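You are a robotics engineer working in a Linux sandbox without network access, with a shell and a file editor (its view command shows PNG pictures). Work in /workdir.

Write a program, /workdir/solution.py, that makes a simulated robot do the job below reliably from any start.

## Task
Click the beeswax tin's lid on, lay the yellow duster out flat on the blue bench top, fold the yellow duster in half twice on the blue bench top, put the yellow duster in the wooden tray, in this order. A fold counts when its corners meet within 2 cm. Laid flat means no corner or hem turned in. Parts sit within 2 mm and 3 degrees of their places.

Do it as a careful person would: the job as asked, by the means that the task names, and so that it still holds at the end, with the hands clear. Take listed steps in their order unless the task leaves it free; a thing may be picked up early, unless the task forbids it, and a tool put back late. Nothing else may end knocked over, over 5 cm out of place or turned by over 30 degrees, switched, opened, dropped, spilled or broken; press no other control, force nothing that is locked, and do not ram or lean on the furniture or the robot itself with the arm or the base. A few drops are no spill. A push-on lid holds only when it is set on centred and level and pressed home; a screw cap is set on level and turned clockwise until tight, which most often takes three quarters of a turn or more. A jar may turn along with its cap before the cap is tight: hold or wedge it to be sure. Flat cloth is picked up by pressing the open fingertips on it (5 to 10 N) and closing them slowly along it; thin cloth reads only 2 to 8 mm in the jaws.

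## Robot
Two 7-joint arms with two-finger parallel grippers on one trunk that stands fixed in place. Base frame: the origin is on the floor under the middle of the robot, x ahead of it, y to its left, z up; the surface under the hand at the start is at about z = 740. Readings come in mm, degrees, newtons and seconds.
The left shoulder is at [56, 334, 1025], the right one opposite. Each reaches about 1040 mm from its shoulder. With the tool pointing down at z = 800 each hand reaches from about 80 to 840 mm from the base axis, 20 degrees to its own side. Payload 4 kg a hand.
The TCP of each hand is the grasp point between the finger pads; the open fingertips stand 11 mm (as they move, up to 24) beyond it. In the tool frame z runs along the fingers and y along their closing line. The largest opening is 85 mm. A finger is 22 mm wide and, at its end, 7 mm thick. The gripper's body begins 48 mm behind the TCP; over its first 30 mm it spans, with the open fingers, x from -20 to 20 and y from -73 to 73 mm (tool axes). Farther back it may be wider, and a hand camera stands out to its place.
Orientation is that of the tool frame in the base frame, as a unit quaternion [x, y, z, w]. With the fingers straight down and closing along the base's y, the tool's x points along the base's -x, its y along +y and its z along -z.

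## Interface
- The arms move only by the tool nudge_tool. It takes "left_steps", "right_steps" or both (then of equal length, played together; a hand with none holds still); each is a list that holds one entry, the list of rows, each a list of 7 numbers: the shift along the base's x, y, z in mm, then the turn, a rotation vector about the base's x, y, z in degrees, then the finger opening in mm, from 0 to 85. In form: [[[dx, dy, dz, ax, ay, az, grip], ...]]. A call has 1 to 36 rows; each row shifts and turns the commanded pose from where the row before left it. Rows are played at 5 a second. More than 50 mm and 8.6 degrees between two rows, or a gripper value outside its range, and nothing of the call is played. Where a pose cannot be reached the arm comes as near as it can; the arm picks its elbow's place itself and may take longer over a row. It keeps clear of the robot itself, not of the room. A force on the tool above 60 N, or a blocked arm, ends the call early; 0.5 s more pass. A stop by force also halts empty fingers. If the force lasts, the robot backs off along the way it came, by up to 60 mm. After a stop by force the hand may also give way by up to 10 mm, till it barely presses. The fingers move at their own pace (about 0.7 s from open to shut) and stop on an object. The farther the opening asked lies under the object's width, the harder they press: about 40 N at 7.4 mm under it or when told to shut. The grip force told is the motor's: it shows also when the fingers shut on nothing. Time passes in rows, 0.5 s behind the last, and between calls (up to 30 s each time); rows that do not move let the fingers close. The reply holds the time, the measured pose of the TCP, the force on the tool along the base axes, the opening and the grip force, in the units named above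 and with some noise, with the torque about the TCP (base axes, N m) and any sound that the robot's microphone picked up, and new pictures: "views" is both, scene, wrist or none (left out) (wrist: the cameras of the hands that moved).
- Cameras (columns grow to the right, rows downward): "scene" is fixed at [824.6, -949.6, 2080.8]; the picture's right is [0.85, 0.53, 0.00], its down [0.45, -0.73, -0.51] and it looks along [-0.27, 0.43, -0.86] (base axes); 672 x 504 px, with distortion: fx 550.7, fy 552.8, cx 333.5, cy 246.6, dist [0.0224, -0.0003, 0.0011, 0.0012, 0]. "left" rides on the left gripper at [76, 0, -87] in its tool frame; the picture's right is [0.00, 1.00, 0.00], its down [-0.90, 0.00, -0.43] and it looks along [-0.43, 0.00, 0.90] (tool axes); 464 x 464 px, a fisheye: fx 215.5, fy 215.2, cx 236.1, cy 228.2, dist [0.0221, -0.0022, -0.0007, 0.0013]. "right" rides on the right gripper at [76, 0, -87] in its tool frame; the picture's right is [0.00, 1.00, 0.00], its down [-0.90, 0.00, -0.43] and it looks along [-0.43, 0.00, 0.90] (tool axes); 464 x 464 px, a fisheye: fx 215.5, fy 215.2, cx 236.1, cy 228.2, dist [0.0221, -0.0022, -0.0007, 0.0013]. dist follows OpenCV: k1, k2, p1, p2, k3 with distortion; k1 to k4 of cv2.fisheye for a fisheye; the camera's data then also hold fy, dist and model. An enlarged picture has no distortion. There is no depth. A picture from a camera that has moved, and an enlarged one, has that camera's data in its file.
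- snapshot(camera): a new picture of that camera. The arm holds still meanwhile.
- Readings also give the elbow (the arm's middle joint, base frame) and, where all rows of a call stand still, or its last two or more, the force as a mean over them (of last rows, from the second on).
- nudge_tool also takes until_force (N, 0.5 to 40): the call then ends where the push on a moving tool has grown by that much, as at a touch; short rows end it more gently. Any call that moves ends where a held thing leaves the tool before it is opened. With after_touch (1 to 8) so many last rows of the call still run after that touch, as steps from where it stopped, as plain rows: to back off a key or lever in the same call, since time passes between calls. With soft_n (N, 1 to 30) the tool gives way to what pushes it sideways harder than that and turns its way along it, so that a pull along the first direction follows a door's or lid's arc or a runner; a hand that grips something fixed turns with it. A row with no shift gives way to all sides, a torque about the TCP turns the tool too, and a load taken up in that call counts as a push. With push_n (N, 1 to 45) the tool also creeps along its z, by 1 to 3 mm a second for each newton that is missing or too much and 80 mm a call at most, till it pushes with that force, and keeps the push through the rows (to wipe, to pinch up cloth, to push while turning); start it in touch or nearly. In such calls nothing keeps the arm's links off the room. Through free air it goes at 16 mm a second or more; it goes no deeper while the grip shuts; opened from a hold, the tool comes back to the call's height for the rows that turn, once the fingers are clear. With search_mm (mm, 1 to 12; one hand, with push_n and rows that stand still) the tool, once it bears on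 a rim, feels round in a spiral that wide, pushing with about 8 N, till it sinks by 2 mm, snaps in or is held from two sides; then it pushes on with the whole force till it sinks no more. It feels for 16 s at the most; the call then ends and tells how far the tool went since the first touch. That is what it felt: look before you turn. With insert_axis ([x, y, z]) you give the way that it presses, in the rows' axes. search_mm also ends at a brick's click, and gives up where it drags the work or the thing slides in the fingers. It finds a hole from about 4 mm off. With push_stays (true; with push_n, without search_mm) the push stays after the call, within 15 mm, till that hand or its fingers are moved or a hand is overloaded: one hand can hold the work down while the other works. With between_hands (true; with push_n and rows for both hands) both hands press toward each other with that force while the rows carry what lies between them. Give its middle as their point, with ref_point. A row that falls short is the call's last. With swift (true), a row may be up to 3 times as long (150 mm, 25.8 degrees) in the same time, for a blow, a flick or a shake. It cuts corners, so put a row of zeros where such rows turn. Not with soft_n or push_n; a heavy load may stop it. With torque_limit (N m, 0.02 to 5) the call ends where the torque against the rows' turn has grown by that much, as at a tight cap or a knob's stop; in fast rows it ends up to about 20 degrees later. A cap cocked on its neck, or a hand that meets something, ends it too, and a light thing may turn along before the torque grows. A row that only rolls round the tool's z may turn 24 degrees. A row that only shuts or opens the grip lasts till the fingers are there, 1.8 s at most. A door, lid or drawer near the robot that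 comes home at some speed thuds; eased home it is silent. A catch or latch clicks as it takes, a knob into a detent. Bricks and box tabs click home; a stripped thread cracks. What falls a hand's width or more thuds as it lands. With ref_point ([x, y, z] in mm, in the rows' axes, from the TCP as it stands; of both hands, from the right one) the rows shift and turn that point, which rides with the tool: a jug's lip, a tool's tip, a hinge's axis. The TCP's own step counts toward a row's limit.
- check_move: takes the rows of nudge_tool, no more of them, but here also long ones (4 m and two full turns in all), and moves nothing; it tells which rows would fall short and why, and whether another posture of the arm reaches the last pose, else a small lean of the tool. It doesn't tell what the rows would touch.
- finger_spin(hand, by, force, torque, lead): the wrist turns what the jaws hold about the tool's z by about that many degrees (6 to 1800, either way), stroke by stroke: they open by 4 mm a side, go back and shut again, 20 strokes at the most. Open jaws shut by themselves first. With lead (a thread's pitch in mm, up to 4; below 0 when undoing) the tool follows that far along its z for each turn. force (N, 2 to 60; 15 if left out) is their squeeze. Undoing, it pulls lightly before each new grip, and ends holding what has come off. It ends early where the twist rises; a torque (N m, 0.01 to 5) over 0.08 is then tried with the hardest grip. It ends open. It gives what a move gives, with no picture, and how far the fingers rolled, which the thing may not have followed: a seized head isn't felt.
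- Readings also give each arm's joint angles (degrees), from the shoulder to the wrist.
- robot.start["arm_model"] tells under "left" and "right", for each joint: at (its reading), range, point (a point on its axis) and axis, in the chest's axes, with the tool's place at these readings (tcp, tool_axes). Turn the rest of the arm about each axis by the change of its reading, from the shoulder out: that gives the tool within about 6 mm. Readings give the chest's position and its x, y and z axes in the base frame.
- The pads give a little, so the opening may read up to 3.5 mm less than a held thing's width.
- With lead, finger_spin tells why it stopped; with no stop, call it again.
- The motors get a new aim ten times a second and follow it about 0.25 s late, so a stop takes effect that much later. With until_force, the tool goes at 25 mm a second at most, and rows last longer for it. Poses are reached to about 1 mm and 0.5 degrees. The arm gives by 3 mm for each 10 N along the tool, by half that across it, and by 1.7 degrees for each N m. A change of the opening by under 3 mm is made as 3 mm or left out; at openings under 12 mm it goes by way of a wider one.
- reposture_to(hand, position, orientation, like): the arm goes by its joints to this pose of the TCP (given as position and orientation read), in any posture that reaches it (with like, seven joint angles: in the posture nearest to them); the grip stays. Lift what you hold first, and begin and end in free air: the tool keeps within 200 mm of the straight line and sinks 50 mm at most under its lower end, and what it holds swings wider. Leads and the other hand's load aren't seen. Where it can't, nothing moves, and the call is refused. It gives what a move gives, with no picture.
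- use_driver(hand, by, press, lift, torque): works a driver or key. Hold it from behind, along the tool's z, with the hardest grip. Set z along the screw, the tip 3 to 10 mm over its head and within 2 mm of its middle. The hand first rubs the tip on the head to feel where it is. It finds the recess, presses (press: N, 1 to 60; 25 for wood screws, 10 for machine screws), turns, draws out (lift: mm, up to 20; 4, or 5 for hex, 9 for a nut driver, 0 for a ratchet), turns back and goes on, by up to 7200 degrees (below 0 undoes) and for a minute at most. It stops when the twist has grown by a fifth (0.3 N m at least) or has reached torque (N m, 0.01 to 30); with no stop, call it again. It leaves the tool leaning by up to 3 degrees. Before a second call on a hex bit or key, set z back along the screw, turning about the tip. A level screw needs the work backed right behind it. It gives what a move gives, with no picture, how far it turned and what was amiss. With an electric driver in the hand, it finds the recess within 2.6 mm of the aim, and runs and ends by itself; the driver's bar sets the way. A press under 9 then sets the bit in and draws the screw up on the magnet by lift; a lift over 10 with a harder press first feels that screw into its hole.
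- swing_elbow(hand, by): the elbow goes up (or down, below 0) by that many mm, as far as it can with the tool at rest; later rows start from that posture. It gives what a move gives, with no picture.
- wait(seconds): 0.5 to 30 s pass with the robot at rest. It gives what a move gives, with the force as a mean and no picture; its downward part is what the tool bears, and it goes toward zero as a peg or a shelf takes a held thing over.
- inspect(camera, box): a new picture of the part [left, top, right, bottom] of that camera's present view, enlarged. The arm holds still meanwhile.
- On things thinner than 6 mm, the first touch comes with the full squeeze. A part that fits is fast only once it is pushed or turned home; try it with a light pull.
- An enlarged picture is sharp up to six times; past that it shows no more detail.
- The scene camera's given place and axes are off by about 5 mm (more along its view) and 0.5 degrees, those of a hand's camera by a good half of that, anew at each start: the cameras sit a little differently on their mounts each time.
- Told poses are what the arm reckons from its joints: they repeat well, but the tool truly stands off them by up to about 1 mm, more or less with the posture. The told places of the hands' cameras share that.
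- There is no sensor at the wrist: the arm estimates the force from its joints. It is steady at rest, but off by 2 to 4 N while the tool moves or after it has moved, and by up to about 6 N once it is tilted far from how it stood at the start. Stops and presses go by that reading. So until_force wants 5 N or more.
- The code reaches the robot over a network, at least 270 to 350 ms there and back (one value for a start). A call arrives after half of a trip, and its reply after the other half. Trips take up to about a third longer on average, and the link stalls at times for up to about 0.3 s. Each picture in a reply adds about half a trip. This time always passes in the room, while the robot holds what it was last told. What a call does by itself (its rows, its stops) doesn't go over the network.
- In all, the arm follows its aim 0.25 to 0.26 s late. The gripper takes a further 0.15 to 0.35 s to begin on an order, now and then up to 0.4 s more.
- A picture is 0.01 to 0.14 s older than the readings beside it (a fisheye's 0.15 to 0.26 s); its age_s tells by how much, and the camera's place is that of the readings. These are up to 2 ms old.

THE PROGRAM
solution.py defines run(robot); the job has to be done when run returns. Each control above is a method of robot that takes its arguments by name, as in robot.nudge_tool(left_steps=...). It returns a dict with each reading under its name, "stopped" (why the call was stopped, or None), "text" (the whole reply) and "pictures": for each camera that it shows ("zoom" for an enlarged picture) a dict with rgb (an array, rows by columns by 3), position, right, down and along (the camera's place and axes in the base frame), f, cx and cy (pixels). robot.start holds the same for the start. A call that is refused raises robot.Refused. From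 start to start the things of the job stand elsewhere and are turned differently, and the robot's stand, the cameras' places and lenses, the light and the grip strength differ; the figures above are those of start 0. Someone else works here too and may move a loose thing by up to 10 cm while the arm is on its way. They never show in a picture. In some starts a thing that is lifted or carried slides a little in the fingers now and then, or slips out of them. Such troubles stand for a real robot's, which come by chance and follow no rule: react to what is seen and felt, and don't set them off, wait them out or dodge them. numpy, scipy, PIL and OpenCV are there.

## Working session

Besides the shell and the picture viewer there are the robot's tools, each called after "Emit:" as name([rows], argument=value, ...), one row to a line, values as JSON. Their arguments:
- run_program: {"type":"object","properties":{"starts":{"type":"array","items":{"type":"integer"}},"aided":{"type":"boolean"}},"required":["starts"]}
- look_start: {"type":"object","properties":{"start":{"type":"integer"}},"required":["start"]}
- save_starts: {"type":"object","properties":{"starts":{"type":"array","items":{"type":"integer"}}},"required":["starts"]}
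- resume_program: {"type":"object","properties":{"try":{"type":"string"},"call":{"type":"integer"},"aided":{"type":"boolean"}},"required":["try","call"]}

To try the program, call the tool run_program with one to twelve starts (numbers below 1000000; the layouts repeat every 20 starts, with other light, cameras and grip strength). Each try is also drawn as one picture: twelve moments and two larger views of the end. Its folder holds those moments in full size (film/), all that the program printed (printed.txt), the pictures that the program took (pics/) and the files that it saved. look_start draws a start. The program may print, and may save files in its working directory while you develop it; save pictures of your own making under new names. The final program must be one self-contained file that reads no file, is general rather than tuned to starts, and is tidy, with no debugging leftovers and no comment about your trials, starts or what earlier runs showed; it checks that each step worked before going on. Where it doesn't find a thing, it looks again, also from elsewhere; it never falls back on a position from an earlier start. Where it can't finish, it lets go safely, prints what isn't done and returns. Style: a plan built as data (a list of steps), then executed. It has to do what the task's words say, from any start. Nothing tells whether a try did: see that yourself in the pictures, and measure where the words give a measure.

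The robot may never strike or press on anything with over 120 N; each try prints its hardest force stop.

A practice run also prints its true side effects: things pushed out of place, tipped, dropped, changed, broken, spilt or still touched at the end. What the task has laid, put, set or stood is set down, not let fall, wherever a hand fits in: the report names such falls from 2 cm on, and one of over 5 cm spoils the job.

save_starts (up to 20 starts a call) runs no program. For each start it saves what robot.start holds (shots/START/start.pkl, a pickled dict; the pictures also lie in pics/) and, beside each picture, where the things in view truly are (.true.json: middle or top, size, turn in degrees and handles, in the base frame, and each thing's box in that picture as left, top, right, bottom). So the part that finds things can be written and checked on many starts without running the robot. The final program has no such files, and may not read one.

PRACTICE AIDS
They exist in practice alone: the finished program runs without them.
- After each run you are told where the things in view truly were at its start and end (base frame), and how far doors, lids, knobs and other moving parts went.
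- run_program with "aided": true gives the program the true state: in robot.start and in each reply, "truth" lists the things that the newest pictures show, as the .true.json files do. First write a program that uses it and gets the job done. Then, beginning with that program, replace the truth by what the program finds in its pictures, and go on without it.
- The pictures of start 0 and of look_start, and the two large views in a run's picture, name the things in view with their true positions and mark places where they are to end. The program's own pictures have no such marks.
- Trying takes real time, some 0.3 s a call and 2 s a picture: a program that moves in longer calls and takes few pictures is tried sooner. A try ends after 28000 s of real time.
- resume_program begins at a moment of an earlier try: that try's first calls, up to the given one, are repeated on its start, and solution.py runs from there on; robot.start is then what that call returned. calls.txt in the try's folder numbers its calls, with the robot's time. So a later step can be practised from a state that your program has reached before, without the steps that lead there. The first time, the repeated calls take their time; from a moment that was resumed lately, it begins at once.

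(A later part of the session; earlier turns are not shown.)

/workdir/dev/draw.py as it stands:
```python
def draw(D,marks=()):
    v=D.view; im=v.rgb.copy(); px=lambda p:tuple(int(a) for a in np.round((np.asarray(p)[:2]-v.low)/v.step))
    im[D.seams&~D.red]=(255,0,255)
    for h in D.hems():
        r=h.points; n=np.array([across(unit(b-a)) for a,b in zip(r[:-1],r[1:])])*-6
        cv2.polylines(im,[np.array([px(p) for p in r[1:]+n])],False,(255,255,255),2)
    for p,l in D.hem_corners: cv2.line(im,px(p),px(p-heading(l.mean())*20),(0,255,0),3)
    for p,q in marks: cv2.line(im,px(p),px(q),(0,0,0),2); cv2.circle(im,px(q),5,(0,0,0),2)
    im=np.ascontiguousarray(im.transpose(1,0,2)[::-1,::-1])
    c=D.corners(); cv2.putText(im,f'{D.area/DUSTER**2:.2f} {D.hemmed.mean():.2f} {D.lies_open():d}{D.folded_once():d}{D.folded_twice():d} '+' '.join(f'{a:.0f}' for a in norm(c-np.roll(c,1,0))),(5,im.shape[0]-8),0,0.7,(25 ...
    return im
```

```bash
cd /workdir/dev; wc -l core.py see.py plan.py job.py draw.py dbg.py big.py; cat core.py
```

```text
  297 core.py
  401 see.py
  259 plan.py
  484 job.py
   11 draw.py
  104 dbg.py
   39 big.py
 1595 total
"""Close the beeswax tin, lay the duster flat, fold it twice and put it in the tray.

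Lengths are in mm and angles in degrees, in the robot's base frame.
"""
import contextlib
import functools
import itertools
from collections import namedtuple

import cv2
import numpy as np
from scipy import ndimage
from scipy.spatial.transform import Rotation

HANDS = ("left", "right")
SIDE = {"left": 1, "right": -1}
SHOULDER = {"left": np.array([60.0, 330.0, 1025.0]), "right": np.array([60.0, -330.0, 1025.0])}
UP = np.array([0.0, 0.0, 1.0])
FINGER = 23.0           # from the TCP to the ends of the shut fingers
WRIST = 333.0           # from there back to the wrist
REACH = (275.0, 705.0)  # comfortable distances of the wrist from its shoulder
CAMERA = 76.0           # how far a hand's camera stands out from the fingers' axis
CAMERA_BACK = 110.0     # how far it sits behind the fingertips
HAND_WIDTH = 196.0      # the room that a hand needs there
BENCH = 740.0           # height of the bench top
BENCH_DEPTH = 570.0     # how far back from its front edge it may be used
LID, TIN, SHUT_TIN = 11.0, 28.0, 30.0    # heights of the lid, the tin, and both together
TRAY, TRAY_RIM, TRAY_FLOOR = 240.0, 30.0, 5.0  # the tray's width and heights
DUSTER = 330.0                           # length of the duster's side
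BENCH_TINT = np.array([0.73, 1.0, 1.12])  # colour of the bench top, as shares of its green
HEM_TINT = np.array([0.82, 0.35, 0.88])  # colour of the duster's hem, as shares of its yellow
LANDING = 14.0          # height of the fingertips when they let go of a fold
PRESS = 7.5             # newtons on the fingertips while they pinch
CREEP = 0.13            # slack that slanting fingers leave between two hands, for each degree
SHALLOW = 40.0          # a pinch this narrow takes only the top layer
NARROWEST, WIDEST = 112.0, 290.0  # how far apart two hands may hold the duster
WHOLE_HEM = 210.0       # held this far apart, it hangs by a whole hem
NEARLY_OPEN = 0.68      # covering this share of its full area, it may be laid towards the front edge
POSTURE = [0, 10, 0, 100, 0, 70, 0]  # joint angles that leave every joint room
SPREAD_ON_BENCH, SPREAD_IN_TRAY = 13.5, 17.0  # how far apart the corners may seem; on the bench the lowest is hidden
PATIENCE = 1800.0       # seconds after which an untidy fold is no longer made afresh


class Setback(Exception):
    """An attempt went wrong in a way that a fresh look and another try may mend."""


class Lost(Exception):
    """A thing cannot be found from anywhere, so that further tries would be of no use."""


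# ---------------------------------------------------------------- geometry

def norm(v):
    return np.linalg.norm(v, axis=-1)


def unit(v):
    return np.asarray(v, float) / max(norm(v), 1e-9)


def heading(angle):
    return np.array([np.cos(np.radians(angle)), np.sin(np.radians(angle))])


def azimuth(v):
    return float(np.degrees(np.arctan2(v[1], v[0])))


def wrap(angle):
    return (angle + 180.0) % 360.0 - 180.0


def across(v):
    """The vector turned a quarter turn to the left."""
    return np.array([-v[1], v[0]])


def above(xy, height):
    return np.array([xy[0], xy[1], BENCH + height])


def other(hand):
    return HANDS[1 - HANDS.index(hand)]


class Pose(namedtuple("Pose", "tip yaw lean")):
    """A hand's pose: where its fingertips are, the azimuth of its camera's side,
    and the level vector (in degrees) by which its fingers lean off straight down."""

    def rotation(self):
        tilt = Rotation.from_rotvec([self.lean[1], -self.lean[0], 0.0], degrees=True)
        return tilt * Rotation.from_euler("xz", [180.0, self.yaw], degrees=True)

    def behind(self, by):
        return self.tip - self.rotation().apply([0.0, 0.0, by])

    def tcp(self):
        return self.behind(FINGER)

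    def shifted(self, by):
        return Pose(self.tip + by, self.yaw, self.lean)

    def towards(self, other, share):
        return Pose(*(a + (b - a) * share for a, b in zip(self, other)))


def outward(hand, point):
    """Azimuth from the shoulder to a point; the wrist's roll is centred with the camera on this side."""
    return azimuth(point[:2] - SHOULDER[hand][:2])


def overreach(hand, tip, lean):
    angle = np.radians(norm(lean))
    wrist = tip - WRIST * np.r_[np.sin(angle) * unit(lean), -np.cos(angle)]
    distance = norm(wrist - SHOULDER[hand])
    return max(distance - REACH[1], REACH[0] - distance, 0.0)


def free_pose(hand, tip, yaw, aside=(0.0, 0.0)):
    """The most upright pose that reaches a point with ease, leaning along the arm and by `aside`."""
    way = heading(outward(hand, tip))
    least = (tip[2] - 1030.0) / 4.5
    leans = [way * angle + aside for angle in sorted(np.arange(least if least > 0 else -25.0, 66.0), key=abs)]
    return Pose(tip, yaw, min(leans, key=lambda lean: overreach(hand, tip, lean)))


def level_poses(hand, tip, yaw):
    """Poses that reach a point with both fingertips equally high, the most upright first."""
    leans = [heading(yaw) * angle for angle in sorted(range(-42, 43, 2), key=abs)]
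    return [Pose(tip + UP * 0.19 * norm(lean), yaw, lean) for lean in leans if overreach(hand, tip, lean) == 0]


def apart(first, second):
    """Whether two hands have room for each other's cameras, side by side or one over the other."""
    staggered = abs(norm(first.lean) - norm(second.lean)) >= 30
    return norm(first.behind(CAMERA_BACK) - second.behind(CAMERA_BACK)) >= HAND_WIDTH - 48 * staggered


def side_by_side(choices):
    """The most upright poses, one from each hand's list, that keep the hands apart; or None."""
    fitting = [poses for poses in itertools.product(*choices.values()) if len(poses) == 1 or apart(*poses)]
    return dict(zip(choices, min(fitting, key=lambda poses: sum(pose.lean @ pose.lean for pose in poses)))) if fitting else None


def splay(reach):
    """The lean that keeps a hand clear of the other, when it is so far from the middle between them."""
    return np.degrees(np.arcsin(max(HAND_WIDTH / 2 + 2 - reach, 0.0) / CAMERA_BACK))


def yaw_for(hand, point, closing, then=0.0):
    """The yaw that closes the jaws along a direction and leaves room to turn on by `then`."""
    centre = outward(hand, point) - then / 2
    return centre + (azimuth(closing) - centre) % 180.0 - 90.0


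def parked(hand):
    tip = np.array([400.0, 480.0 * SIDE[hand], 1030.0])
    return Pose(tip, outward(hand, tip), np.zeros(2))


def look_pose(hand, place, height, turns=(0, 50, -50, 90, -90)):
    """A pose from which the hand's camera sees a place from above, clear of the fingers."""
    way = heading(outward(hand, place))
    poses = []
    for lean, turn in itertools.product(range(0, 46, 3), turns):
        pose = Pose(above(place - way * height * np.tan(np.radians(lean)), height), azimuth(way) + turn, way * lean)
        pose = pose.shifted(np.r_[-CAMERA * heading(pose.yaw), 0.0])
        poses.append((overreach(hand, pose.tip, pose.lean) + 0.01 * lean + 0.0001 * abs(turn), pose))
    return min(poses, key=lambda entry: entry[0])[1]


# ---------------------------------------------------------------- moving

class Arms:
    """The robot's two arms, moved through lists of poses."""

    def __init__(self, robot):
        self.robot = robot
        self.state = dict(robot.start)
        self.opening = {hand: 85.0 for hand in HANDS}
        self.sounds = ""
        self.strongest = 0.0    # the hardest grip felt so far

    def call(self, control, **arguments):
        reply = getattr(self.robot, control)(**arguments)
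        self.state.update(reply)
        self.strongest = max(self.strongest, *map(self.squeeze, HANDS))
        self.sounds += "".join(line for line in reply["text"].splitlines() if "heard" in line)
        return reply

    def gap(self, hand):
        return self.state[hand + "_finger_gap"]

    def squeeze(self, hand):
        return self.state[hand + "_grip_force"]

    def pose(self, hand):
        rotation = Rotation.from_quat(self.state[hand + "_orientation"])
        along = rotation.apply(UP)
        tip = np.array(self.state[hand + "_position"]) + FINGER * along
        lean = unit(along[:2]) * np.degrees(np.arccos(np.clip(-along[2], -1, 1)))
        yaw = azimuth((rotation * Pose(tip, 0.0, lean).rotation().inv()).apply([1.0, 0.0, 0.0]))
        centre = outward(hand, tip)
        return Pose(tip, centre + wrap(yaw - centre), lean)

    def rows(self, paths, speed, turn, tilting=8.0):
        """Rows that lead each hand through its poses, the hands keeping in step."""
        now = {hand: self.pose(hand) for hand in paths}
        rows = {hand: [] for hand in paths}
        legs = [dict(zip(paths, poses)) for poses in zip(*paths.values())]
        for leg, pace in zip(legs, np.broadcast_to(speed, len(legs))):
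            count = 1
            for hand, goal in leg.items():
                tilt = norm(goal.lean - now[hand].lean)
                swing = np.hypot(goal.yaw - now[hand].yaw, tilt)
                count = max(count, 5 * norm(goal.tip - now[hand].tip) / pace, swing / turn, tilt / tilting)
            shares = np.linspace(0, 1, int(np.ceil(count)) + 1)
            for hand, goal in leg.items():
                poses = [now[hand].towards(goal, share) for share in shares]
                for a, b in zip(poses, poses[1:]):
                    spin = (b.rotation() * a.rotation().inv()).as_rotvec(degrees=True)
                    rows[hand].append([*(b.tcp() - a.tcp()), *spin, self.opening[hand]])
                now[hand] = goal
        return rows

    @staticmethod
    def steps(rows, part=slice(None)):
        return {hand + "_steps": [np.round(own[part], 3).tolist()] for hand, own in rows.items()}

    def play(self, rows, **options):
        every = np.concatenate(list(rows.values()))
        if norm(every[:, :3]).max() > 49.5 or norm(every[:, 3:6]).max() > 8.5:
            options["swift"] = True
        for first in range(0, len(every) // len(rows), 36):
            reply = self.call("nudge_tool", **self.steps(rows, slice(first, first + 36)), **options)
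            if reply["stopped"]:
                break
        return reply

    def miss(self, goals):
        return max(norm(self.pose(hand).tip - goal.tip) for hand, goal in goals.items())

    def move(self, paths, speed=200.0, turn=8.0):
        """Move through free air; a move that is cut short is a setback."""
        goals = {hand: path[-1] for hand, path in paths.items()}
        reply = self.play(self.rows(paths, speed, turn))
        if not reply["stopped"] and self.miss(goals) > 8:
            reply = self.play(self.rows({hand: [goal] for hand, goal in goals.items()}, 100.0, turn))
        if reply["stopped"] or self.miss(goals) > 25:
            raise Setback(reply["stopped"] or "an arm fell short of its goal")

    def lower(self, poses, force=8.0):
        """Go slowly to poses, ending early at a touch."""
        self.play(self.rows({hand: [pose] for hand, pose in poses.items()}, 25.0, 8.0), until_force=force)

    def lift(self, hands, by=80.0):
        """Raise the hands; two of them also draw apart."""
        now = {hand: self.pose(hand) for hand in hands}
        middle = np.mean([pose.tip[:2] for pose in now.values()], axis=0)
        self.move({hand: [pose.shifted(UP * min(by, 40)),
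                          free_pose(hand, pose.tip + np.r_[30 * unit(pose.tip[:2] - middle), by], pose.yaw, pose.lean)]
                   for hand, pose in now.items()})

    def height(self, hand):
        return self.pose(hand).tip[2] - BENCH

    def can_move(self, paths):
        reply = self.call("check_move", **self.steps(self.rows(paths, 2000.0, 60.0, 60.0)))
        return "short" not in reply["text"]

    def stay(self, hands, count=1, opening=None, **options):
        """Rows that stand still, to press or to work the fingers."""
        if opening is not None:
            self.opening.update(dict.fromkeys(hands, opening))
        return self.play({hand: [[0.0] * 6 + [self.opening[hand]]] * count for hand in hands}, **options)


# ---------------------------------------------------------------- seeing

def project(picture, points):
    """Pixel coordinates of points in the base frame."""
    axes = np.array([picture["right"], picture["down"], picture["along"]])
    local = (points - np.asarray(picture["position"])) @ axes.T
    k = picture.get("dist")
    if picture.get("model") == "fisheye":
        radius = norm(local[..., :2]) + 1e-9
        angle = np.arctan2(radius, local[..., 2])
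        scale = angle * np.polyval([k[3], k[2], k[1], k[0], 1.0], angle ** 2) / radius
    else:
        scale = 1.0 / np.maximum(local[..., 2], 1e-3)
        if picture.get("model") == "radial":
            scale = scale * np.polyval([k[1], k[0], 1.0], (norm(local[..., :2]) * scale) ** 2)
    focal = [picture["f"], picture.get("fy", picture["f"])]
    return local[..., :2] * scale[..., None] * focal + [picture["cx"], picture["cy"]]
```

```bash
cd /workdir/dev; cat see.py
```

```text
class TopView:
    """Pictures redrawn, each over the one before, as a map of a level plane with columns along x and rows along y."""

    def __init__(self, pictures, low, high, step=1.0, height=0.0):
        self.low, self.step = np.asarray(low, float), step
        self.eye = np.asarray(pictures[0]["position"])
        self.points = np.dstack(np.meshgrid(*(np.arange(a, b, step) for a, b in zip(low, high))))
        plane = np.dstack([self.points, np.full(self.points.shape[:2], BENCH + height)])
        self.rgb = np.zeros(plane.shape, np.uint8)
        self.seen = np.zeros(plane.shape[:2], bool)
        for picture in pictures:
            pixels = project(picture, plane).astype(np.float32)
            seen = np.all((pixels > 1) & (pixels < np.subtract(picture["rgb"].shape[1::-1], 2)), axis=-1)
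            if picture.get("model") == "fisheye":
                from_middle = pixels - [picture["cx"], picture["cy"]]
                seen &= (norm(from_middle) < 215) & (from_middle[..., 1] < 24)
            rgb = cv2.remap(cv2.GaussianBlur(picture["rgb"], (0, 0), 0.5), pixels, None, cv2.INTER_LINEAR)
            shared = seen & self.seen
            gain = self.rgb[shared].sum(axis=0) / (rgb[shared].sum(axis=0) + 1.0) if shared.any() else 1.0
            self.rgb[seen] = np.clip(rgb[seen] * gain, 0, 255)
            self.seen |= seen
        hue, saturation, value = cv2.split(cv2.cvtColor(self.rgb, cv2.COLOR_RGB2HSV))
        self.blue = (hue > 82) & (hue < 118) & (saturation > 35) & (value > 25)
        self.yellow = (hue > 13) & (hue < 38) & (saturation > np.maximum(322 - 8.0 * hue, 85)) & (value > 40)
        red, green, blue = cv2.split(self.rgb.astype(np.float32))
        self.warmth = (red - blue) / (red + blue + 10) * (green > blue - 3)

    def place(self, pixels):
        return self.low + self.step * np.asarray(pixels, float)

    def read(self, layer, points):
        pixels = np.round((points - self.low) / self.step).astype(int)
        pixels = np.clip(pixels, 0, [layer.shape[1] - 1, layer.shape[0] - 1])
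        return layer[pixels[..., 1], pixels[..., 0]]

    def depth(self, mask):
        """How far each place lies inside a mask."""
        return np.minimum(cv2.distanceTransform(mask.astype(np.uint8), cv2.DIST_L2, 5), 1e4) * self.step

    def grown(self, mask, by):
        return self.depth(~mask) <= by if by > 0 else self.depth(mask) > -by

    def behind_tin(self, place):
        """The part of the bench that the shut tin hides."""
        top = place + (place - self.eye[:2]) * SHUT_TIN / (self.eye[2] - BENCH - SHUT_TIN)
        return (norm(self.points - place) < 31) | (norm(self.points - top) < 36)

    def cloth(self, bench):
        """The duster's mask (the largest yellow patch on the bench, with its hem) and how much of the hem's red shows."""
        possible = bench.inside(self.points) > -25
        if bench.tin is not None:
            possible &= ~self.behind_tin(bench.tin)
        solid = self.grown(self.grown(self.yellow & possible, -3), 3)
        body = largest(self.grown(solid, 7)) & solid
        around = self.grown(body, 22) & ~self.grown(body, 9) & self.seen
        if not body.any() or not around.any():
            return body, body
        if self.blue[around].mean() > 0.25:
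            around &= self.blue
        yellow, ground = np.median(self.rgb[body], axis=0), np.median(self.rgb[around], axis=0)
        shares = self.rgb @ np.linalg.pinv([yellow, ground, yellow * HEM_TINT])
        shares /= np.maximum(shares.sum(axis=-1, keepdims=True), 0.2)
        coloured = (shares[..., 1] < 0.5) & (shares[..., 0] + shares[..., 2] > 0.3)
        mask = filled(largest(self.grown(body, 11) & coloured & possible))
        return mask, mask * shares[..., 2]


def white_balance(picture):
    """The gains that give the bench top, the bluest large thing ahead of the hand, its own colour."""
    view = TopView([picture], (450, -500), (800, 500), 6.0)
    colours = view.rgb[view.seen] + 1.0
    blueness = colours[:, 2] / colours[:, 0]
    gains = BENCH_TINT / np.median(colours[blueness >= np.percentile(blueness, 40)], axis=0)
    return gains / gains[:2].min()


def largest(mask):
    count, labels, stats, _ = cv2.connectedComponentsWithStats(mask.astype(np.uint8))
    return labels == 1 + np.argmax(stats[1:, cv2.CC_STAT_AREA]) if count > 1 else mask


def contours(mask):
    found, _ = cv2.findContours(mask.astype(np.uint8), cv2.RETR_EXTERNAL, cv2.CHAIN_APPROX_NONE)
    return [contour[:, 0] for contour in found]


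def filled(mask):
    return cv2.fillPoly(np.zeros(mask.shape, np.uint8), contours(mask), 1) > 0 if mask.any() else mask


Disc = namedtuple("Disc", "place lettered")


def find_discs(picture, bench, around, height, reach=320.0):
    """The round, warm-coloured tops in view, the nearest first: the tin's plain wax and the lid's lettered label."""
    view = TopView([picture], around - reach, around + reach, 1.5, height)
    warm = filled((view.warmth > 0.1) & (bench.inside(view.points) > -25))
    depth = view.depth(warm)
    peaks, count = ndimage.label((depth == ndimage.maximum_filter(depth, 27)) & (depth > 18) & (depth < 34))
    value = view.rgb.max(axis=-1)
    print_shade = cv2.morphologyEx(value, cv2.MORPH_BLACKHAT, np.ones((9, 9), np.uint8)) / (value + 1.0)
    circle = heading(np.arange(0, 360, 10)).T
    discs = []
    for label in range(1, count + 1):
        place = view.points[peaks == label].mean(axis=0)
        ring = place + circle * (depth[peaks == label].max() + 11)
        if view.read(view.seen & ~warm, ring).mean() > 0.72 and all(norm(place - disc.place) > 30 for disc in discs):
            discs.append(Disc(place, bool(np.percentile(print_shade[norm(view.points - place) < 16], 90) > 0.13)))
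    return sorted(discs, key=lambda disc: norm(disc.place - around))


def disc_middle(picture, near, height):
    """The exact middle of a warm-coloured top, from a circle fitted to its edge."""
    view = TopView([picture], near - 42, near + 42, 0.25, height)
    level = np.median(view.warmth[norm(view.points - near) < 15])
    top = filled(largest(view.grown(view.grown(view.warmth > max(level / 2, 0.05), -2), 2)))
    if top.sum() * view.step ** 2 < 1000:
        raise Setback("the tin or its lid is not where it was seen")
    edge = view.place(contours(top)[0]) - near
    fits = np.ones(len(edge), bool)
    for _ in range(6):
        solution = np.linalg.lstsq(np.c_[2 * edge[fits], np.ones(fits.sum())], norm(edge[fits]) ** 2, rcond=None)[0]
        miss = abs(norm(edge - solution[:2]) - np.sqrt(solution[2] + solution[:2] @ solution[:2]))
        fits = miss <= max(np.percentile(miss, 70), 0.3)
    return near + solution[:2]


Tray = namedtuple("Tray", "centre yaw match")


def find_tray(picture, around):
    """The square that best has wood just inside its edge and blue bench just outside."""
    view = TopView([picture], around - 300, around + 300, 3.0, TRAY_RIM)
    contrast = (view.seen & (view.warmth > 0.03)).astype(np.float32) - (view.seen & view.blue)
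    offsets = np.dstack(np.meshgrid(*[np.arange(-62, 63) * view.step] * 2))
    trays = []
    for yaw in range(-44, 46, 2):
        beyond = np.maximum(abs(offsets @ heading(yaw)), abs(offsets @ heading(yaw + 90))) - TRAY / 2
        rim = -np.sign(beyond) * (abs(beyond) < 12)
        match = cv2.filter2D(contrast, -1, rim / abs(rim).sum(), borderType=cv2.BORDER_CONSTANT)
        _, best, _, pixel = cv2.minMaxLoc(match)
        trays.append(Tray(view.place(pixel), yaw, best))
    return max(trays, key=lambda tray: tray.match)


Edge = namedtuple("Edge", "middle inward length hemmed")
Hem = namedtuple("Hem", "points cornered")  # the points run with the cloth on their left; is each end a corner?


class Duster:
    """The duster as one view from above shows it. Its outline runs anticlockwise."""

    SPACING = 4.0

    def __init__(self, view, bench):
        self.view = view
        self.mask, tint = view.cloth(bench)
        self.red = tint > 0.3
        self.area = self.mask.sum() * view.step ** 2
        if self.area < 8000:
            raise Setback("the duster is not in view")
        self.centre = view.points[self.mask].mean(axis=0)
        self.depth = view.depth(self.mask)
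        contour = ndimage.gaussian_filter1d(view.place(contours(self.mask)[0][::-1]), 1.5, axis=0, mode="wrap")
        travel = np.r_[0, np.cumsum(norm(np.diff(contour, axis=0)))]
        self.outline = contour[np.searchsorted(travel, np.arange(0, travel[-1], self.SPACING))]
        self.hemmed = ndimage.median_filter(view.read(view.grown(self.red, 4.5), self.outline), 5, mode="wrap")
        self.inner_hem = self.red & view.grown(self.mask, -11)
        self.redness = cv2.GaussianBlur(np.clip(4 * tint - 0.5, 0, 1), (0, 0), 1.5 / view.step)

    def angles(self, reach):
        """The inner angle at each point of the outline, and the direction that halves it."""
        ahead, behind = (np.roll(self.outline, shift, axis=0) - self.outline for shift in (-reach, reach))
        ahead, behind = (np.degrees(np.arctan2(way[:, 1], way[:, 0])) for way in (ahead, behind))
        inner = (behind - ahead) % 360
        return inner, ahead + inner / 2

    def rays(self, points, azimuths, length):
        """How red it is at steps along rays from points."""
        steps = heading(azimuths).T[:, None] * np.linspace(3, length, 8)[:, None]
        return self.view.read(self.redness, points[..., None, None, :] + steps)

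    def hem_corners(self):
        """Where two hems meet square: the place and the hems' azimuths, with the cloth between them anticlockwise."""
        points = self.view.points[self.redness > 0.4]
        reds = np.sort(self.rays(points, np.arange(0, 360, 10), 26), axis=-1)
        arms = reds[..., :3].mean(axis=-1) - 0.8 * np.roll(reds[..., 1:7].mean(axis=-1), 18, axis=1)
        scores = np.stack([np.minimum(arms, np.roll(arms, -gap, axis=1)) for gap in range(7, 12)], axis=-1)
        found = []
        while scores.size and scores.max() > 0.3:
            index, first, gap = np.unravel_index(scores.argmax(), scores.shape)
            point, legs = points[index], np.array([first, first + 7 + gap]) * 10.0
            scores[norm(points - point) < 20] = 0
            outer, inner = sorted(self.view.read(self.depth, point + heading(legs).T * 24))
            doubles_back = self.view.read(self.depth, point) < 8 and outer < 7 and inner > 14
            if self.view.read(self.mask, point + heading(legs.mean()) * 20) and not doubles_back:
                found.append((point, legs))
        return found

    def trace(self, point, way):
        """Follow a hem for as long as it runs on without a bend."""
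        points, ways = [point], [way]
        turns = np.arange(-21, 22, 7)
        while len(points) < 90:
            scores = self.rays(points[-1], ways[-1] + turns, 12).mean(axis=-1) - 0.002 * abs(turns)
            way = ways[-1] + turns[np.argmax(scores)]
            if scores.max() < 0.25 or abs(way - np.median(ways[-16:])) > 36 or abs(way - np.median(ways[:10])) > 55:
                break
            points.append(points[-1] + self.SPACING * heading(way))
            ways.append(way)
        return points

    def hems(self):
        """The lengths of hem of which it is plain on which side their cloth lies."""
        runs = []
        for point, (first, second) in self.hem_corners:
            runs += [self.trace(point, first), self.trace(point, second)[::-1]]
        angles, inward = self.angles(5)
        for index in np.flatnonzero(self.hemmed & (abs(angles - 180) < 15))[::3]:
            point = self.outline[index] + heading(inward[index]) * 2
            if all(norm(run - point).min() > 8 for run in runs):
                runs.append(self.trace(point, inward[index] + 90)[:0:-1] + self.trace(point, inward[index] - 90))
        hems = []
        for run in sorted(map(np.array, runs), key=len, reverse=True):
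            if len(run) > 20 and all(norm(hem.points - run[len(run) // 2]).min() > 6 for hem in hems):
                near = [[point for point, _ in self.hem_corners if norm(point - end) < 14] for end in run[[0, -1]]]
                run[[0, -1]] = [points[0] if points else end for points, end in zip(near, run[[0, -1]])]
                hems.append(Hem(run, [bool(points) for points in near]))
        return hems

    def seams(self):
        """Where one layer ends on another, as a line of hem or of shadow shows."""
        green = cv2.GaussianBlur(self.view.rgb[..., 1].astype(np.float32), (0, 0), 1.0)
        dark = cv2.morphologyEx(green, cv2.MORPH_BLACKHAT, np.ones((13, 13), np.uint8))
        return (self.red | (dark > 0.16 * (green + dark + 1))) & self.view.grown(self.mask, -7)

    def doubt(self, bite):
        """How much speaks against a bite taking just one layer: seams between the fingers, or a fold close by."""
        patch = bite.span(3, 24)[:, None] + np.outer(np.linspace(-11, 11, 7), across(bite.way))
        crossed = self.view.read(self.seams, patch[3:]).any(axis=0).mean()
        folds = self.outline[~self.hemmed]
        from_fold = norm(bite.span()[:, None] - folds).min(initial=99.0)
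        return 90 * crossed + 300 * (1 - self.view.read(self.mask, patch[4:]).mean()) + 1.6 * max(45 - from_fold, 0)

    def tips(self):
        """Places that may be corners: each with its way inward and the chance that it is one."""
        angles, halfway = self.angles(9)
        tips = [(point, heading(legs.mean()), 1.0 if self.view.read(self.depth, point) < 12 else 0.55)
                for point, legs in self.hem_corners]
        for index in np.flatnonzero((angles == ndimage.minimum_filter1d(angles, 13, mode="wrap")) & (angles < 150)):
            hems = sum(self.hemmed.take(index + side * np.arange(2, 11), mode="wrap").mean() > 0.7 for side in (1, -1))
            chance = np.interp(angles[index], *[([0, 150], [0, 0]), ([65, 85], [0.6, 0.2]), ([110, 150], [0.85, 0.2])][hems])
            if all(norm(point - self.outline[index]) > 16 for point, _ in self.hem_corners):
                tips.append((self.outline[index], heading(halfway[index]), chance))
        return tips

    def corners(self):
        """The four corners of the rectangle that the outline comes nearest to, anticlockwise."""
        box = cv2.boxPoints(cv2.minAreaRect(self.outline.astype(np.float32)))
        box = box[np.argsort([azimuth(corner - self.centre) for corner in box])]
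        return np.array([self.outline[np.argmax(self.outline @ unit(unit(corner - box[i - 1]) + unit(corner - box[i - 3])))]
                         for i, corner in enumerate(box)])

    def edges(self):
        """The sides between those corners, each as the line that its middle part follows."""
        corners = self.corners()
        edges = []
        for first, second in zip(corners, np.roll(corners, -1, axis=0)):
            middle, along, length = (first + second) / 2, unit(second - first), norm(second - first)
            ahead, inward = (self.outline - middle) @ along, (self.outline - middle) @ across(along)
            on_edge = (abs(inward) < 25) & (abs(ahead) < 0.4 * length)
            slope, offset = np.polyfit(ahead[on_edge], inward[on_edge], 1) if on_edge.sum() > 5 else (0.0, 0.0)
            edges.append(Edge(middle + across(along) * offset, unit(across(along) - along * slope), length,
                              self.hemmed[on_edge].sum() / max(on_edge.sum(), 1)))
        return edges

    def full_corners(self):
        """Where those lines meet, which is where the corners would be if they lay out flat."""
        edges = self.edges()
        return np.array([np.linalg.lstsq([a.inward, b.inward], [a.inward @ a.middle, b.inward @ b.middle], rcond=None)[0]
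                         for a, b in zip(edges, edges[1:] + edges[:1])])

    def worst_corner(self):
        """By how much the cloth falls short of such a place at most, and that place."""
        return max(((norm(self.outline - corner).min(), corner) for corner in self.full_corners()), key=lambda entry: entry[0])

    def chord(self, point, way):
        """Where a line through a point enters the duster and where it leaves."""
        line = point + np.outer(np.arange(-380.0, 380.0), way)
        return line[np.flatnonzero(self.view.read(self.mask, line))[[0, -1]]]

    def flaps(self, least=10.0):
        """Hem that lies turned in on top: for each piece, its innermost point and the edge next to that."""
        depth = self.depth * self.red
        labels, count = ndimage.label(depth > least)
        found = []
        for label in range(1, count + 1):
            if (labels == label).sum() * self.view.step ** 2 > 15:
                tip = self.view.points[ndimage.maximum_position(depth, labels, label)]
                found.append((tip, self.outline[np.argmin(norm(self.outline - tip))]))
        return sorted(found, key=lambda flap: -norm(flap[0] - flap[1]))

    def is_rectangle(self, length, width, short_by, long_by):
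        corners = self.corners()
        sides = np.sort(norm(corners - np.roll(corners, 1, axis=0))) - [width, width, length, length]
        diagonals = norm(corners[:2] - corners[2:]) - np.hypot(length, width)
        return (-short_by < sides.min() and sides.max() < long_by and diagonals.min() > -1.3 * short_by
                and self.area > (length - short_by / 2) * (width - short_by / 2))

    def corner_spread(self):
        """How far apart the corners of a twice folded duster lie. Across each of the two open sides it counts
        the hems that show, and that a layer which is too long must have a partner which is too short."""
        edges = self.edges()
        last = max(range(4), key=lambda i: edges[i - 1].hemmed + edges[i].hemmed)
        spreads = []
        for side, beside in ((last, last - 1), (last - 1, last)):
            axes = np.array([edges[side].inward, edges[beside].inward]).T
            outline, red = self.outline @ axes, self.view.points[self.red] @ axes
            origin = outline.min(axis=0)
            outline, red = outline - origin, red - origin
            near = outline[(outline[:, 1] < 60) & (outline[:, 0] < 60), 0].min(initial=60.0)
            hems = red[(abs(red[:, 1] - 42) < 10) & (red[:, 0] < 75), 0]
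            far = outline[(abs(outline[:, 1] - 42) < 25) & (outline[:, 0] > 100), 0]
            if len(hems) < 20 or len(far) == 0:
                return np.inf
            spreads.append(max(np.percentile(hems, 97) - near - 4, 2 * (np.median(far) - near - 170), 0))
        return norm(spreads)

    def overhangs(self, bench):
        """Whether it lies open with one hem hanging over the bench's front edge."""
        ys = self.outline[self.outline[:, 0] < bench.front + 10, 1]
        return self.area > 0.55 * DUSTER ** 2 and len(ys) > 0 and np.ptp(ys) > 220

    def is_packet(self):
        return 0.85 * np.prod(cv2.minAreaRect(self.outline.astype(np.float32))[1]) < self.area < 0.6 * DUSTER ** 2

    def lies_in(self, tray):
        return max(abs((self.outline - tray.centre) @ heading(tray.yaw + turn)).max() for turn in (0, 90)) < TRAY / 2 - 3

    def lies_open(self):
        return self.is_rectangle(DUSTER, DUSTER, 10, 25) and self.hemmed.mean() > 0.96 and not self.flaps(11)

    def folded_once(self):
        return self.is_rectangle(DUSTER, DUSTER / 2, 25, 22) and not self.flaps(16)

    def folded_twice(self):
        return self.is_rectangle(DUSTER / 2, DUSTER / 2, 30, 28)


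class Bench:
    """A map of where the bench top is bare, kept up from the pictures of the hand cameras."""

    LOW, HIGH, STEP = (150.0, -800.0), (1110.0, 800.0), 4.0

    def __init__(self, pictures):
        views = [TopView([picture], self.LOW, self.HIGH, self.STEP) for picture in pictures]
        top = largest(np.any([view.blue & view.seen for view in views], axis=0))
        if top.sum() * self.STEP ** 2 < 100000:
            raise Setback("the bench top is not in view")
        x, y = views[0].points[..., 0], views[0].points[..., 1]
        self.front = float(np.percentile(x[0, top.argmax(axis=1)][top.sum(axis=1) > 20], 45))
        self.ends = np.percentile(y[top & (x < self.front + 300)], [0.2, 99.8])
        self.tin = None
        self.bare = abs(y - self.ends.mean()) < 290
        for picture in pictures:
            self.update(picture)

    def spot(self, back, aside):
        """The place that lies so far back from the middle of the front edge, and so far to the left."""
        return np.array([self.front + back, self.ends.mean() + aside])

    def inside(self, points):
        """How far points lie inside the bench top's edges."""
        x, y = points[..., 0], points[..., 1]
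        return np.min([x - self.front, self.front + BENCH_DEPTH - x, y - self.ends[0], self.ends[1] - y], axis=0)

    def update(self, picture):
        if self.tin is not None:
            discs = find_discs(picture, self, self.tin, SHUT_TIN, 170.0)
            self.tin = next((disc.place for disc in discs if disc.lettered), self.tin)
        view = self.view = TopView([picture], self.LOW, self.HIGH, self.STEP)
        cloth = view.cloth(self)[0]
        fresh = view.seen & ~view.grown(cloth, 8) if cloth.sum() * self.STEP ** 2 > 8000 else view.seen
        self.bare[fresh] = view.grown(view.grown(view.blue, 8), -8)[fresh]
        self.bare |= view.seen & ~fresh & ~view.grown(view.grown(~self.bare, -45), 70)
        free = self.bare | (self.inside(view.points) < 12)
        if self.tin is not None:
            free &= norm(view.points - self.tin) > 32
        self.distances = view.depth(free)

    def room(self, points):
        """How far points lie from the other things on the bench."""
        return self.view.read(self.distances, points)

    def clearance(self, points):
        """How far points lie from those things and from the edges."""
        return np.minimum(self.room(points), self.inside(points))
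```

```bash
cd /workdir/dev; cat plan.py
```

```text
# ---------------------------------------------------------------- planning the duster's moves

class Bite(namedtuple("Bite", "point way opening lead slant", defaults=[50.0, 0.5, 0.0])):
    """A pinch whose jaws shut along `way` and meet at `point`. With a lead of 0 both fingers sweep alike;
    with 0.5 the hand goes along, so that the inner finger rests and only the outer one sweeps.
    Fingers that slant in towards the other hand press with their corners, which takes a lower layer along."""

    def middle(self):
        return self.point - self.way * self.opening * self.lead

    def span(self, beyond=0.0, count=6):
        return self.middle() + np.outer(np.linspace(-1, 1, count), self.way * (self.opening / 2 + beyond))


class Carry:
    """One or two bites and the way that they go. On the way they turn by `turn`. Two hands end side by side,
    with the jaws shutting along x: `width` apart, or else just as they began."""

    def __init__(self, bites, turn, width=None):
        self.bites, self.turn, self.width = bites, turn, width
        self.origin = np.mean([bite.point for bite in bites.values()], axis=0)
        self.offsets = {hand: bite.point - self.origin for hand, bite in bites.items()}
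        self.turns = {hand: turn + ((90 - azimuth(bite.way) - turn) % 180 - 90) * (len(bites) > 1)
                      for hand, bite in bites.items()}
        self.poses = side_by_side({hand: self.first_poses(hand) for hand in bites})
        self.route = []     # the hands' poses, one dict after the other
        self.hung = None    # the place and height to which they first rise
        self.goal = None    # where the duster's middle will be
        self.ahead = None   # the direction of the last drag

    def first_poses(self, hand):
        bite = self.bites[hand]
        poses = level_poses(hand, above(bite.middle(), 4 - 0.0014 * bite.opening ** 2),
                            yaw_for(hand, bite.middle(), bite.way, self.turns[hand]))
        return [pose for pose in poses if not bite.slant or -pose.lean @ unit(self.offsets[hand]) > bite.slant - 1]

    def poses_at(self, middle, height, share=1.0, lean=(0.0, 0.0)):
        """The hands' poses round a point, with a share of the turn made."""
        poses = {}
        for hand, offset in self.offsets.items():
            slant = self.bites[hand].slant
            reach, way = norm(offset) + CREEP * slant, heading(azimuth(offset) + self.turn * share)
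            if self.width:
                reach += (self.width / 2 - reach) * share
                slant = splay(reach)
            tip = above(middle + way * reach, height + 0.19 * slant)
            yaw = np.clip(self.poses[hand].yaw + self.turns[hand] * share, outward(hand, tip) - 140, outward(hand, tip) + 140)
            poses[hand] = free_pose(hand, tip, yaw, lean - slant * way)
        return poses

    def go(self, *point, **options):
        self.route.append(self.poses_at(*point, **options))

    def rise(self, start, heights):
        """Lift the cloth off the bench, and only then take it aside and turn it."""
        for height, share in zip(heights, (0.0, 0.1, 0.55, 1.0)):
            self.go(self.origin + (start - self.origin) * share, height, share)
        self.hung = start, heights[-1]

    def comb(self, bench, y, hanging):
        """Dip the hanging cloth behind the bench's front edge and pull it up over it,
        which strokes its lower corners out straight."""
        for back, height in ((-32, hanging + 40), (-32, max(hanging - 100, 55)), (22, max(hanging - 110, 48))):
            self.go(np.array([bench.front + back, y]), height, lean=(-18.0, 0.0))

    def land(self, end, ahead, trailing, floor=0.0):
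        """End the drag with the wrists ahead of the fingertips, so that the pinched ridge will tip over forward."""
        self.ahead, self.goal = ahead, end - ahead * trailing
        self.go(end - ahead * 20, floor + 32, lean=ahead * -18.0)
        self.go(end, floor + LANDING, lean=ahead * -22.0)
        return self


def lay_places(bench, travel, length, width, lead, farthest=740.0):
    """End points for a drag along `travel`, each with the cost of the strip of bench that it covers."""
    ends = np.mgrid[270:800:10, -420:421:10].reshape(2, -1).T.astype(float)
    back, side = (a.ravel() for a in np.meshgrid(np.linspace(-lead, length - lead, 13), np.linspace(-0.5, 0.5, 9)))
    way = heading(travel)
    spots = ends[:, None] - np.outer(back, way) + np.outer(side * width, across(way))
    x, y = spots[..., 0], abs(spots[..., 1] + 20)
    room = bench.room(spots)
    cramped = np.maximum(45 - room, 0) ** 2 + 4000 * (room < 6) + 2 * np.maximum(28 - bench.inside(spots), 0) ** 2
    remote = 0.01 * np.maximum(y - 170, 0) ** 2 + 0.1 * np.maximum(np.maximum(x - farthest, 350 - x), 0) ** 2
    return ends, (cramped + remote).mean(axis=1) + 0.25 * cramped.max(axis=1)


def lane(bench):
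    """The y of the clearest strip for the open duster, from the bench's front edge back."""
    ys = np.arange(-260.0, 161.0, 5.0)
    strip = np.mgrid[10:431:20, -DUSTER / 2:DUSTER / 2 + 1:15].reshape(2, -1).T + [bench.front, 0]
    cramped = np.maximum(60 - bench.room(strip + np.outer(ys, [0, 1])[:, None]), 0) ** 2
    return ys[np.argmin(cramped.mean(axis=1) + cramped.max(axis=1) + 0.01 * (ys + 40) ** 2)]


# -------- spreading

def hem_pairs(duster, bench):
    """Pairs of bites on one hem, each with how promising it is and the length of hem between them."""
    for hem in duster.hems():
        along = np.r_[0, np.cumsum(norm(np.diff(hem.points, axis=0)))]
        choices = []
        for index in range(4, len(along) - 4):
            way = across(unit(hem.points[index + 4] - hem.points[index - 4]))
            bite = Bite(hem.points[index] + way * 57, way)
            if min(along[index], along[-1] - along[index]) > 19 and bench.clearance(bite.span(4)).min() > 15:
                at_corner = np.dot(hem.cornered, [along[index] < 40, along[-1] - along[index] < 40])
                choices.append((along[index], 70 * at_corner - duster.doubt(bite), bite))
        pairs = [(b[0] - a[0] + a[1] + b[1], a, b) for a, b in itertools.combinations(choices, 2)
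                 if min(b[0] - a[0], norm(a[2].point - b[2].point)) > NARROWEST and a[2].way @ b[2].way > 0.4]
        if pairs:
            promise, first, second = max(pairs, key=lambda pair: pair[0])
            hidden = max(DUSTER - 6 - along[-1], 0) if all(hem.cornered) and along[-1] > 285 else 0
            yield promise, (first[2], second[2]), second[0] - first[0] + hidden - 3


def tip_bites(duster, bench, used, opening):
    """For each place that may be a corner, the bites that would take it, each with its worth and the best first."""
    for point, inward, chance in duster.tips():
        size = opening if duster.view.read(duster.depth, point) < 12 else SHALLOW
        worth = 100 * chance - 70 * sum(norm(point - place) < 70 for place in used)
        bites = []
        for swing in (0, 40, -40, 80, -80):
            way = heading(azimuth(inward) + swing)
            bite = Bite(point + inward * (27 + abs(swing) / 8) + way * size / 2, way, size)
            if bench.clearance(bite.span(4)).min() > 15:
                bites.append((worth - 0.3 * duster.doubt(bite) - 0.4 * abs(swing), bite))
        if bites:
            yield sorted(bites, key=lambda entry: -entry[0])


def tip_pairs(duster, tips):
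    """Pairs of bites at two such places. Those with the duster's middle between them tend to be opposite corners."""
    for (first, a), (second, b) in itertools.combinations([bites[0] for bites in tips], 2):
        width = norm(a.point - b.point)
        if NARROWEST < width < WIDEST + 40:
            opposite = max(80 - norm((a.point + b.point) / 2 - duster.centre), 0) * (width / 260) ** 2
            yield 50 + first + second + 0.25 * min(width, 220) - opposite, (a, b), width


def hang_carries(bench, y, bites, width, nearly_open):
    """Ways for both hands to hang the duster up between them."""
    start = np.array([min(bench.front + 465, 880) if nearly_open and width > WHOLE_HEM else bench.front + 100, y])
    height = 350 + max(WIDEST - width, 0) * 0.35
    for left, right in sorted((bites, bites[::-1]), key=lambda pair: pair[1].point[1] - pair[0].point[1]):
        carry = Carry({"left": left, "right": right}, wrap(90 - azimuth(left.point - right.point)), width)
        if abs(carry.turn) < 110 and carry.poses:
            carry.rise(start, (60, 230, height, height))
            yield carry


def lay_back(carry, bench, y):
    """Draw the hanging duster in over the front edge, which leaves its lower hem in full view."""
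    end = np.array([min(bench.front + 420, 760), y])
    carry.comb(bench, y, 290)
    carry.go(end - [60, 0], 65)
    carry.land(end, heading(0), 110)


def lay_forward(carry, bench, y):
    """Draw the hanging duster down towards the robot until the held hem is past the front edge,
    where it can hang out its creases."""
    end = np.array([bench.front - 15, y])
    for back, height, lean in ((min(480, 880 - end[0]), 335, 0), (285, 260, 0), (60, 60, -18), (0, LANDING, -18)):
        carry.go(end + [back, 0], height, lean=(lean, 0.0))
    carry.ahead, carry.goal = heading(180), end + [130, 0]


def draw_in(duster, bench):
    """Both hands press on the far corners and slide the overhanging duster back onto the bench."""
    inner = duster.view.points[duster.depth > 30]
    shift = np.array([bench.front + DUSTER + 30 - np.percentile(duster.outline[:, 0], 90), 0.0])
    carry = Carry({hand: Bite(inner[np.argmax(inner @ [1, side])] + shift + [0, 2 * side], heading(90), 30.0, 0.0)
                   for hand, side in SIDE.items()}, 0.0)
    if carry.poses:
        carry.route, carry.goal = [carry.poses], np.array([bench.front + 30 + DUSTER / 2, duster.centre[1]])
        carry.poses = {hand: pose.shifted(-np.r_[shift + [0, 2 * SIDE[hand]], 0]) for hand, pose in carry.poses.items()}
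        yield carry


def corner_strokes(duster):
    """For each diagonal, the poses in which both hands come down, skim outwards to its corners and press them."""
    corners = duster.full_corners()
    for pair in (corners[0::2], corners[1::2]):
        stroke = []
        for inset, height in ((60, 110), (60, 35), (60, 6), (11, 6), (10, -2)):
            tips = (above(end + unit(duster.centre - end) * inset, height) for end in sorted(pair, key=lambda end: -end[1]))
            poses = {hand: free_pose(hand, tip, outward(hand, tip)) for hand, tip in zip(HANDS, tips)}
            stroke.append({hand: pose.shifted(UP * 0.19 * norm(pose.lean)) for hand, pose in poses.items()})
        yield stroke


def single_carries(bench, bite, flip):
    """Ways for one hand to hang the duster up by one point and draw it out long on the bench."""
    for hand in sorted(HANDS, key=lambda hand: -SIDE[hand] * bite.point[1]):
        options = []
        for travel in range(0, 360, 15):
            ends, costs = lay_places(bench, travel, 470, 220, 75)
            starts = ends - heading(travel) * 480
            far = norm(starts - SHOULDER[hand][:2])
            fits = ((far > 340) & (far < 850) & (norm(ends - SHOULDER[hand][:2]) < 740) & (SIDE[hand] * starts[:, 1] > -220)
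                    & (starts[:, 0] > max(bench.front, 300)) & (starts[:, 0] < bench.front + BENCH_DEPTH - 20))
            turn = wrap(travel + 180 * (not flip) - azimuth(bite.way))
            costs = costs + 120 * heading(travel)[0] ** 2 + 2 * max(abs(turn) - 110, 0) + 1e4 * ~fits
            options.append((costs.min(), heading(travel), turn, ends[np.argmin(costs)]))
        _, way, turn, end = min(options, key=lambda option: option[0])
        carry = Carry({hand: bite}, turn)
        if carry.poses:
            carry.rise(end - way * 480, (80, 300, 450, 480))
            carry.go(end - way * 50, 60)
            yield carry.land(end, way, 170)


# -------- folding

def fold_carries(duster, bench, ends, opening, grips, goal):
    """Ways to lay two opposite edges on each other: both hands pinch the line midway between them near its ends,
    hang both halves from it and draw them down one on the other. `grips` holds the inset and the slant
    for an end that is a fold and for one that is a hem."""
    way = unit(ends[0].inward - ends[1].inward)
    bites = []
    for end, inward in zip(duster.chord((ends[0].middle + ends[1].middle) / 2, across(way)), (across(way), -across(way))):
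        inset, slant = grips[int(duster.hemmed[norm(duster.outline - end) < 40].mean() > 0.5)]
        bites.append(Bite(end + inward * inset, way, opening, 0.0, slant))
    hanging = DUSTER / 2 + 9 - opening / 2
    for left, right in sorted((bites, bites[::-1]), key=lambda pair: (pair[1].point - pair[0].point) @ [-0.3, 1.0]):
        carry = Carry({"left": left, "right": right}, wrap(90 - azimuth(left.point - right.point)))
        if abs(carry.turn) < 125 and carry.poses:
            carry.rise(np.array([bench.front + 80, goal[1]]), (100, hanging + 40, hanging + 45, hanging + 45))
            carry.comb(bench, goal[1], hanging)
            yield carry.land(goal + [hanging - 92, 0], heading(0), hanging - 92)


def first_folds(duster, bench):
    edges, goal = duster.edges(), np.array([max(bench.front + 145, 440), lane(bench)])
    for ends in sorted((edges[0::2], edges[1::2]), key=lambda ends: -abs(ends[0].inward[0])):
        yield from fold_carries(duster, bench, ends, 50.0, [(24, 0), (24, 0)], goal)


def second_folds(duster, bench):
    edges, goal = duster.edges(), np.array([bench.front + 140, min(lane(bench) + 40, 30)])
    ends = min(edges[0::2], edges[1::2], key=lambda ends: ends[0].length + ends[1].length)
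    yield from fold_carries(duster, bench, ends, 78.0, [(23, 0), (40, 30)], goal)


def tray_carries(duster, tray):
    """The right hand ploughs up a folded side, with all four layers in it, and tows the duster in over the tray's rim."""
    way = heading(tray.yaw - 90)
    folds = sorted(duster.edges(), key=lambda edge: edge.hemmed)[:2]
    fold = min(folds, key=lambda edge: edge.inward[0])
    first, last = duster.chord(fold.middle, fold.inward)
    bite = Bite(first + fold.inward * 74, fold.inward, 80.0)
    carry = Carry({"right": bite}, wrap(azimuth(way) - azimuth(-fold.inward)))
    if carry.poses:
        gate = tray.centre - way * (TRAY / 2 + 50)
        for part, height, share in ((0.0, 30, 0.0), (0.35, 34, 0.5), (0.7, 52, 0.85), (1.0, 85, 1.0)):
            carry.go(bite.point + (gate - bite.point) * part, height, share)
        carry.go(tray.centre - way * 80, 85)
        beyond = norm(last - first) / 2 - 54
        yield carry.land(tray.centre + way * beyond, way, beyond, TRAY_FLOOR + 4)
```

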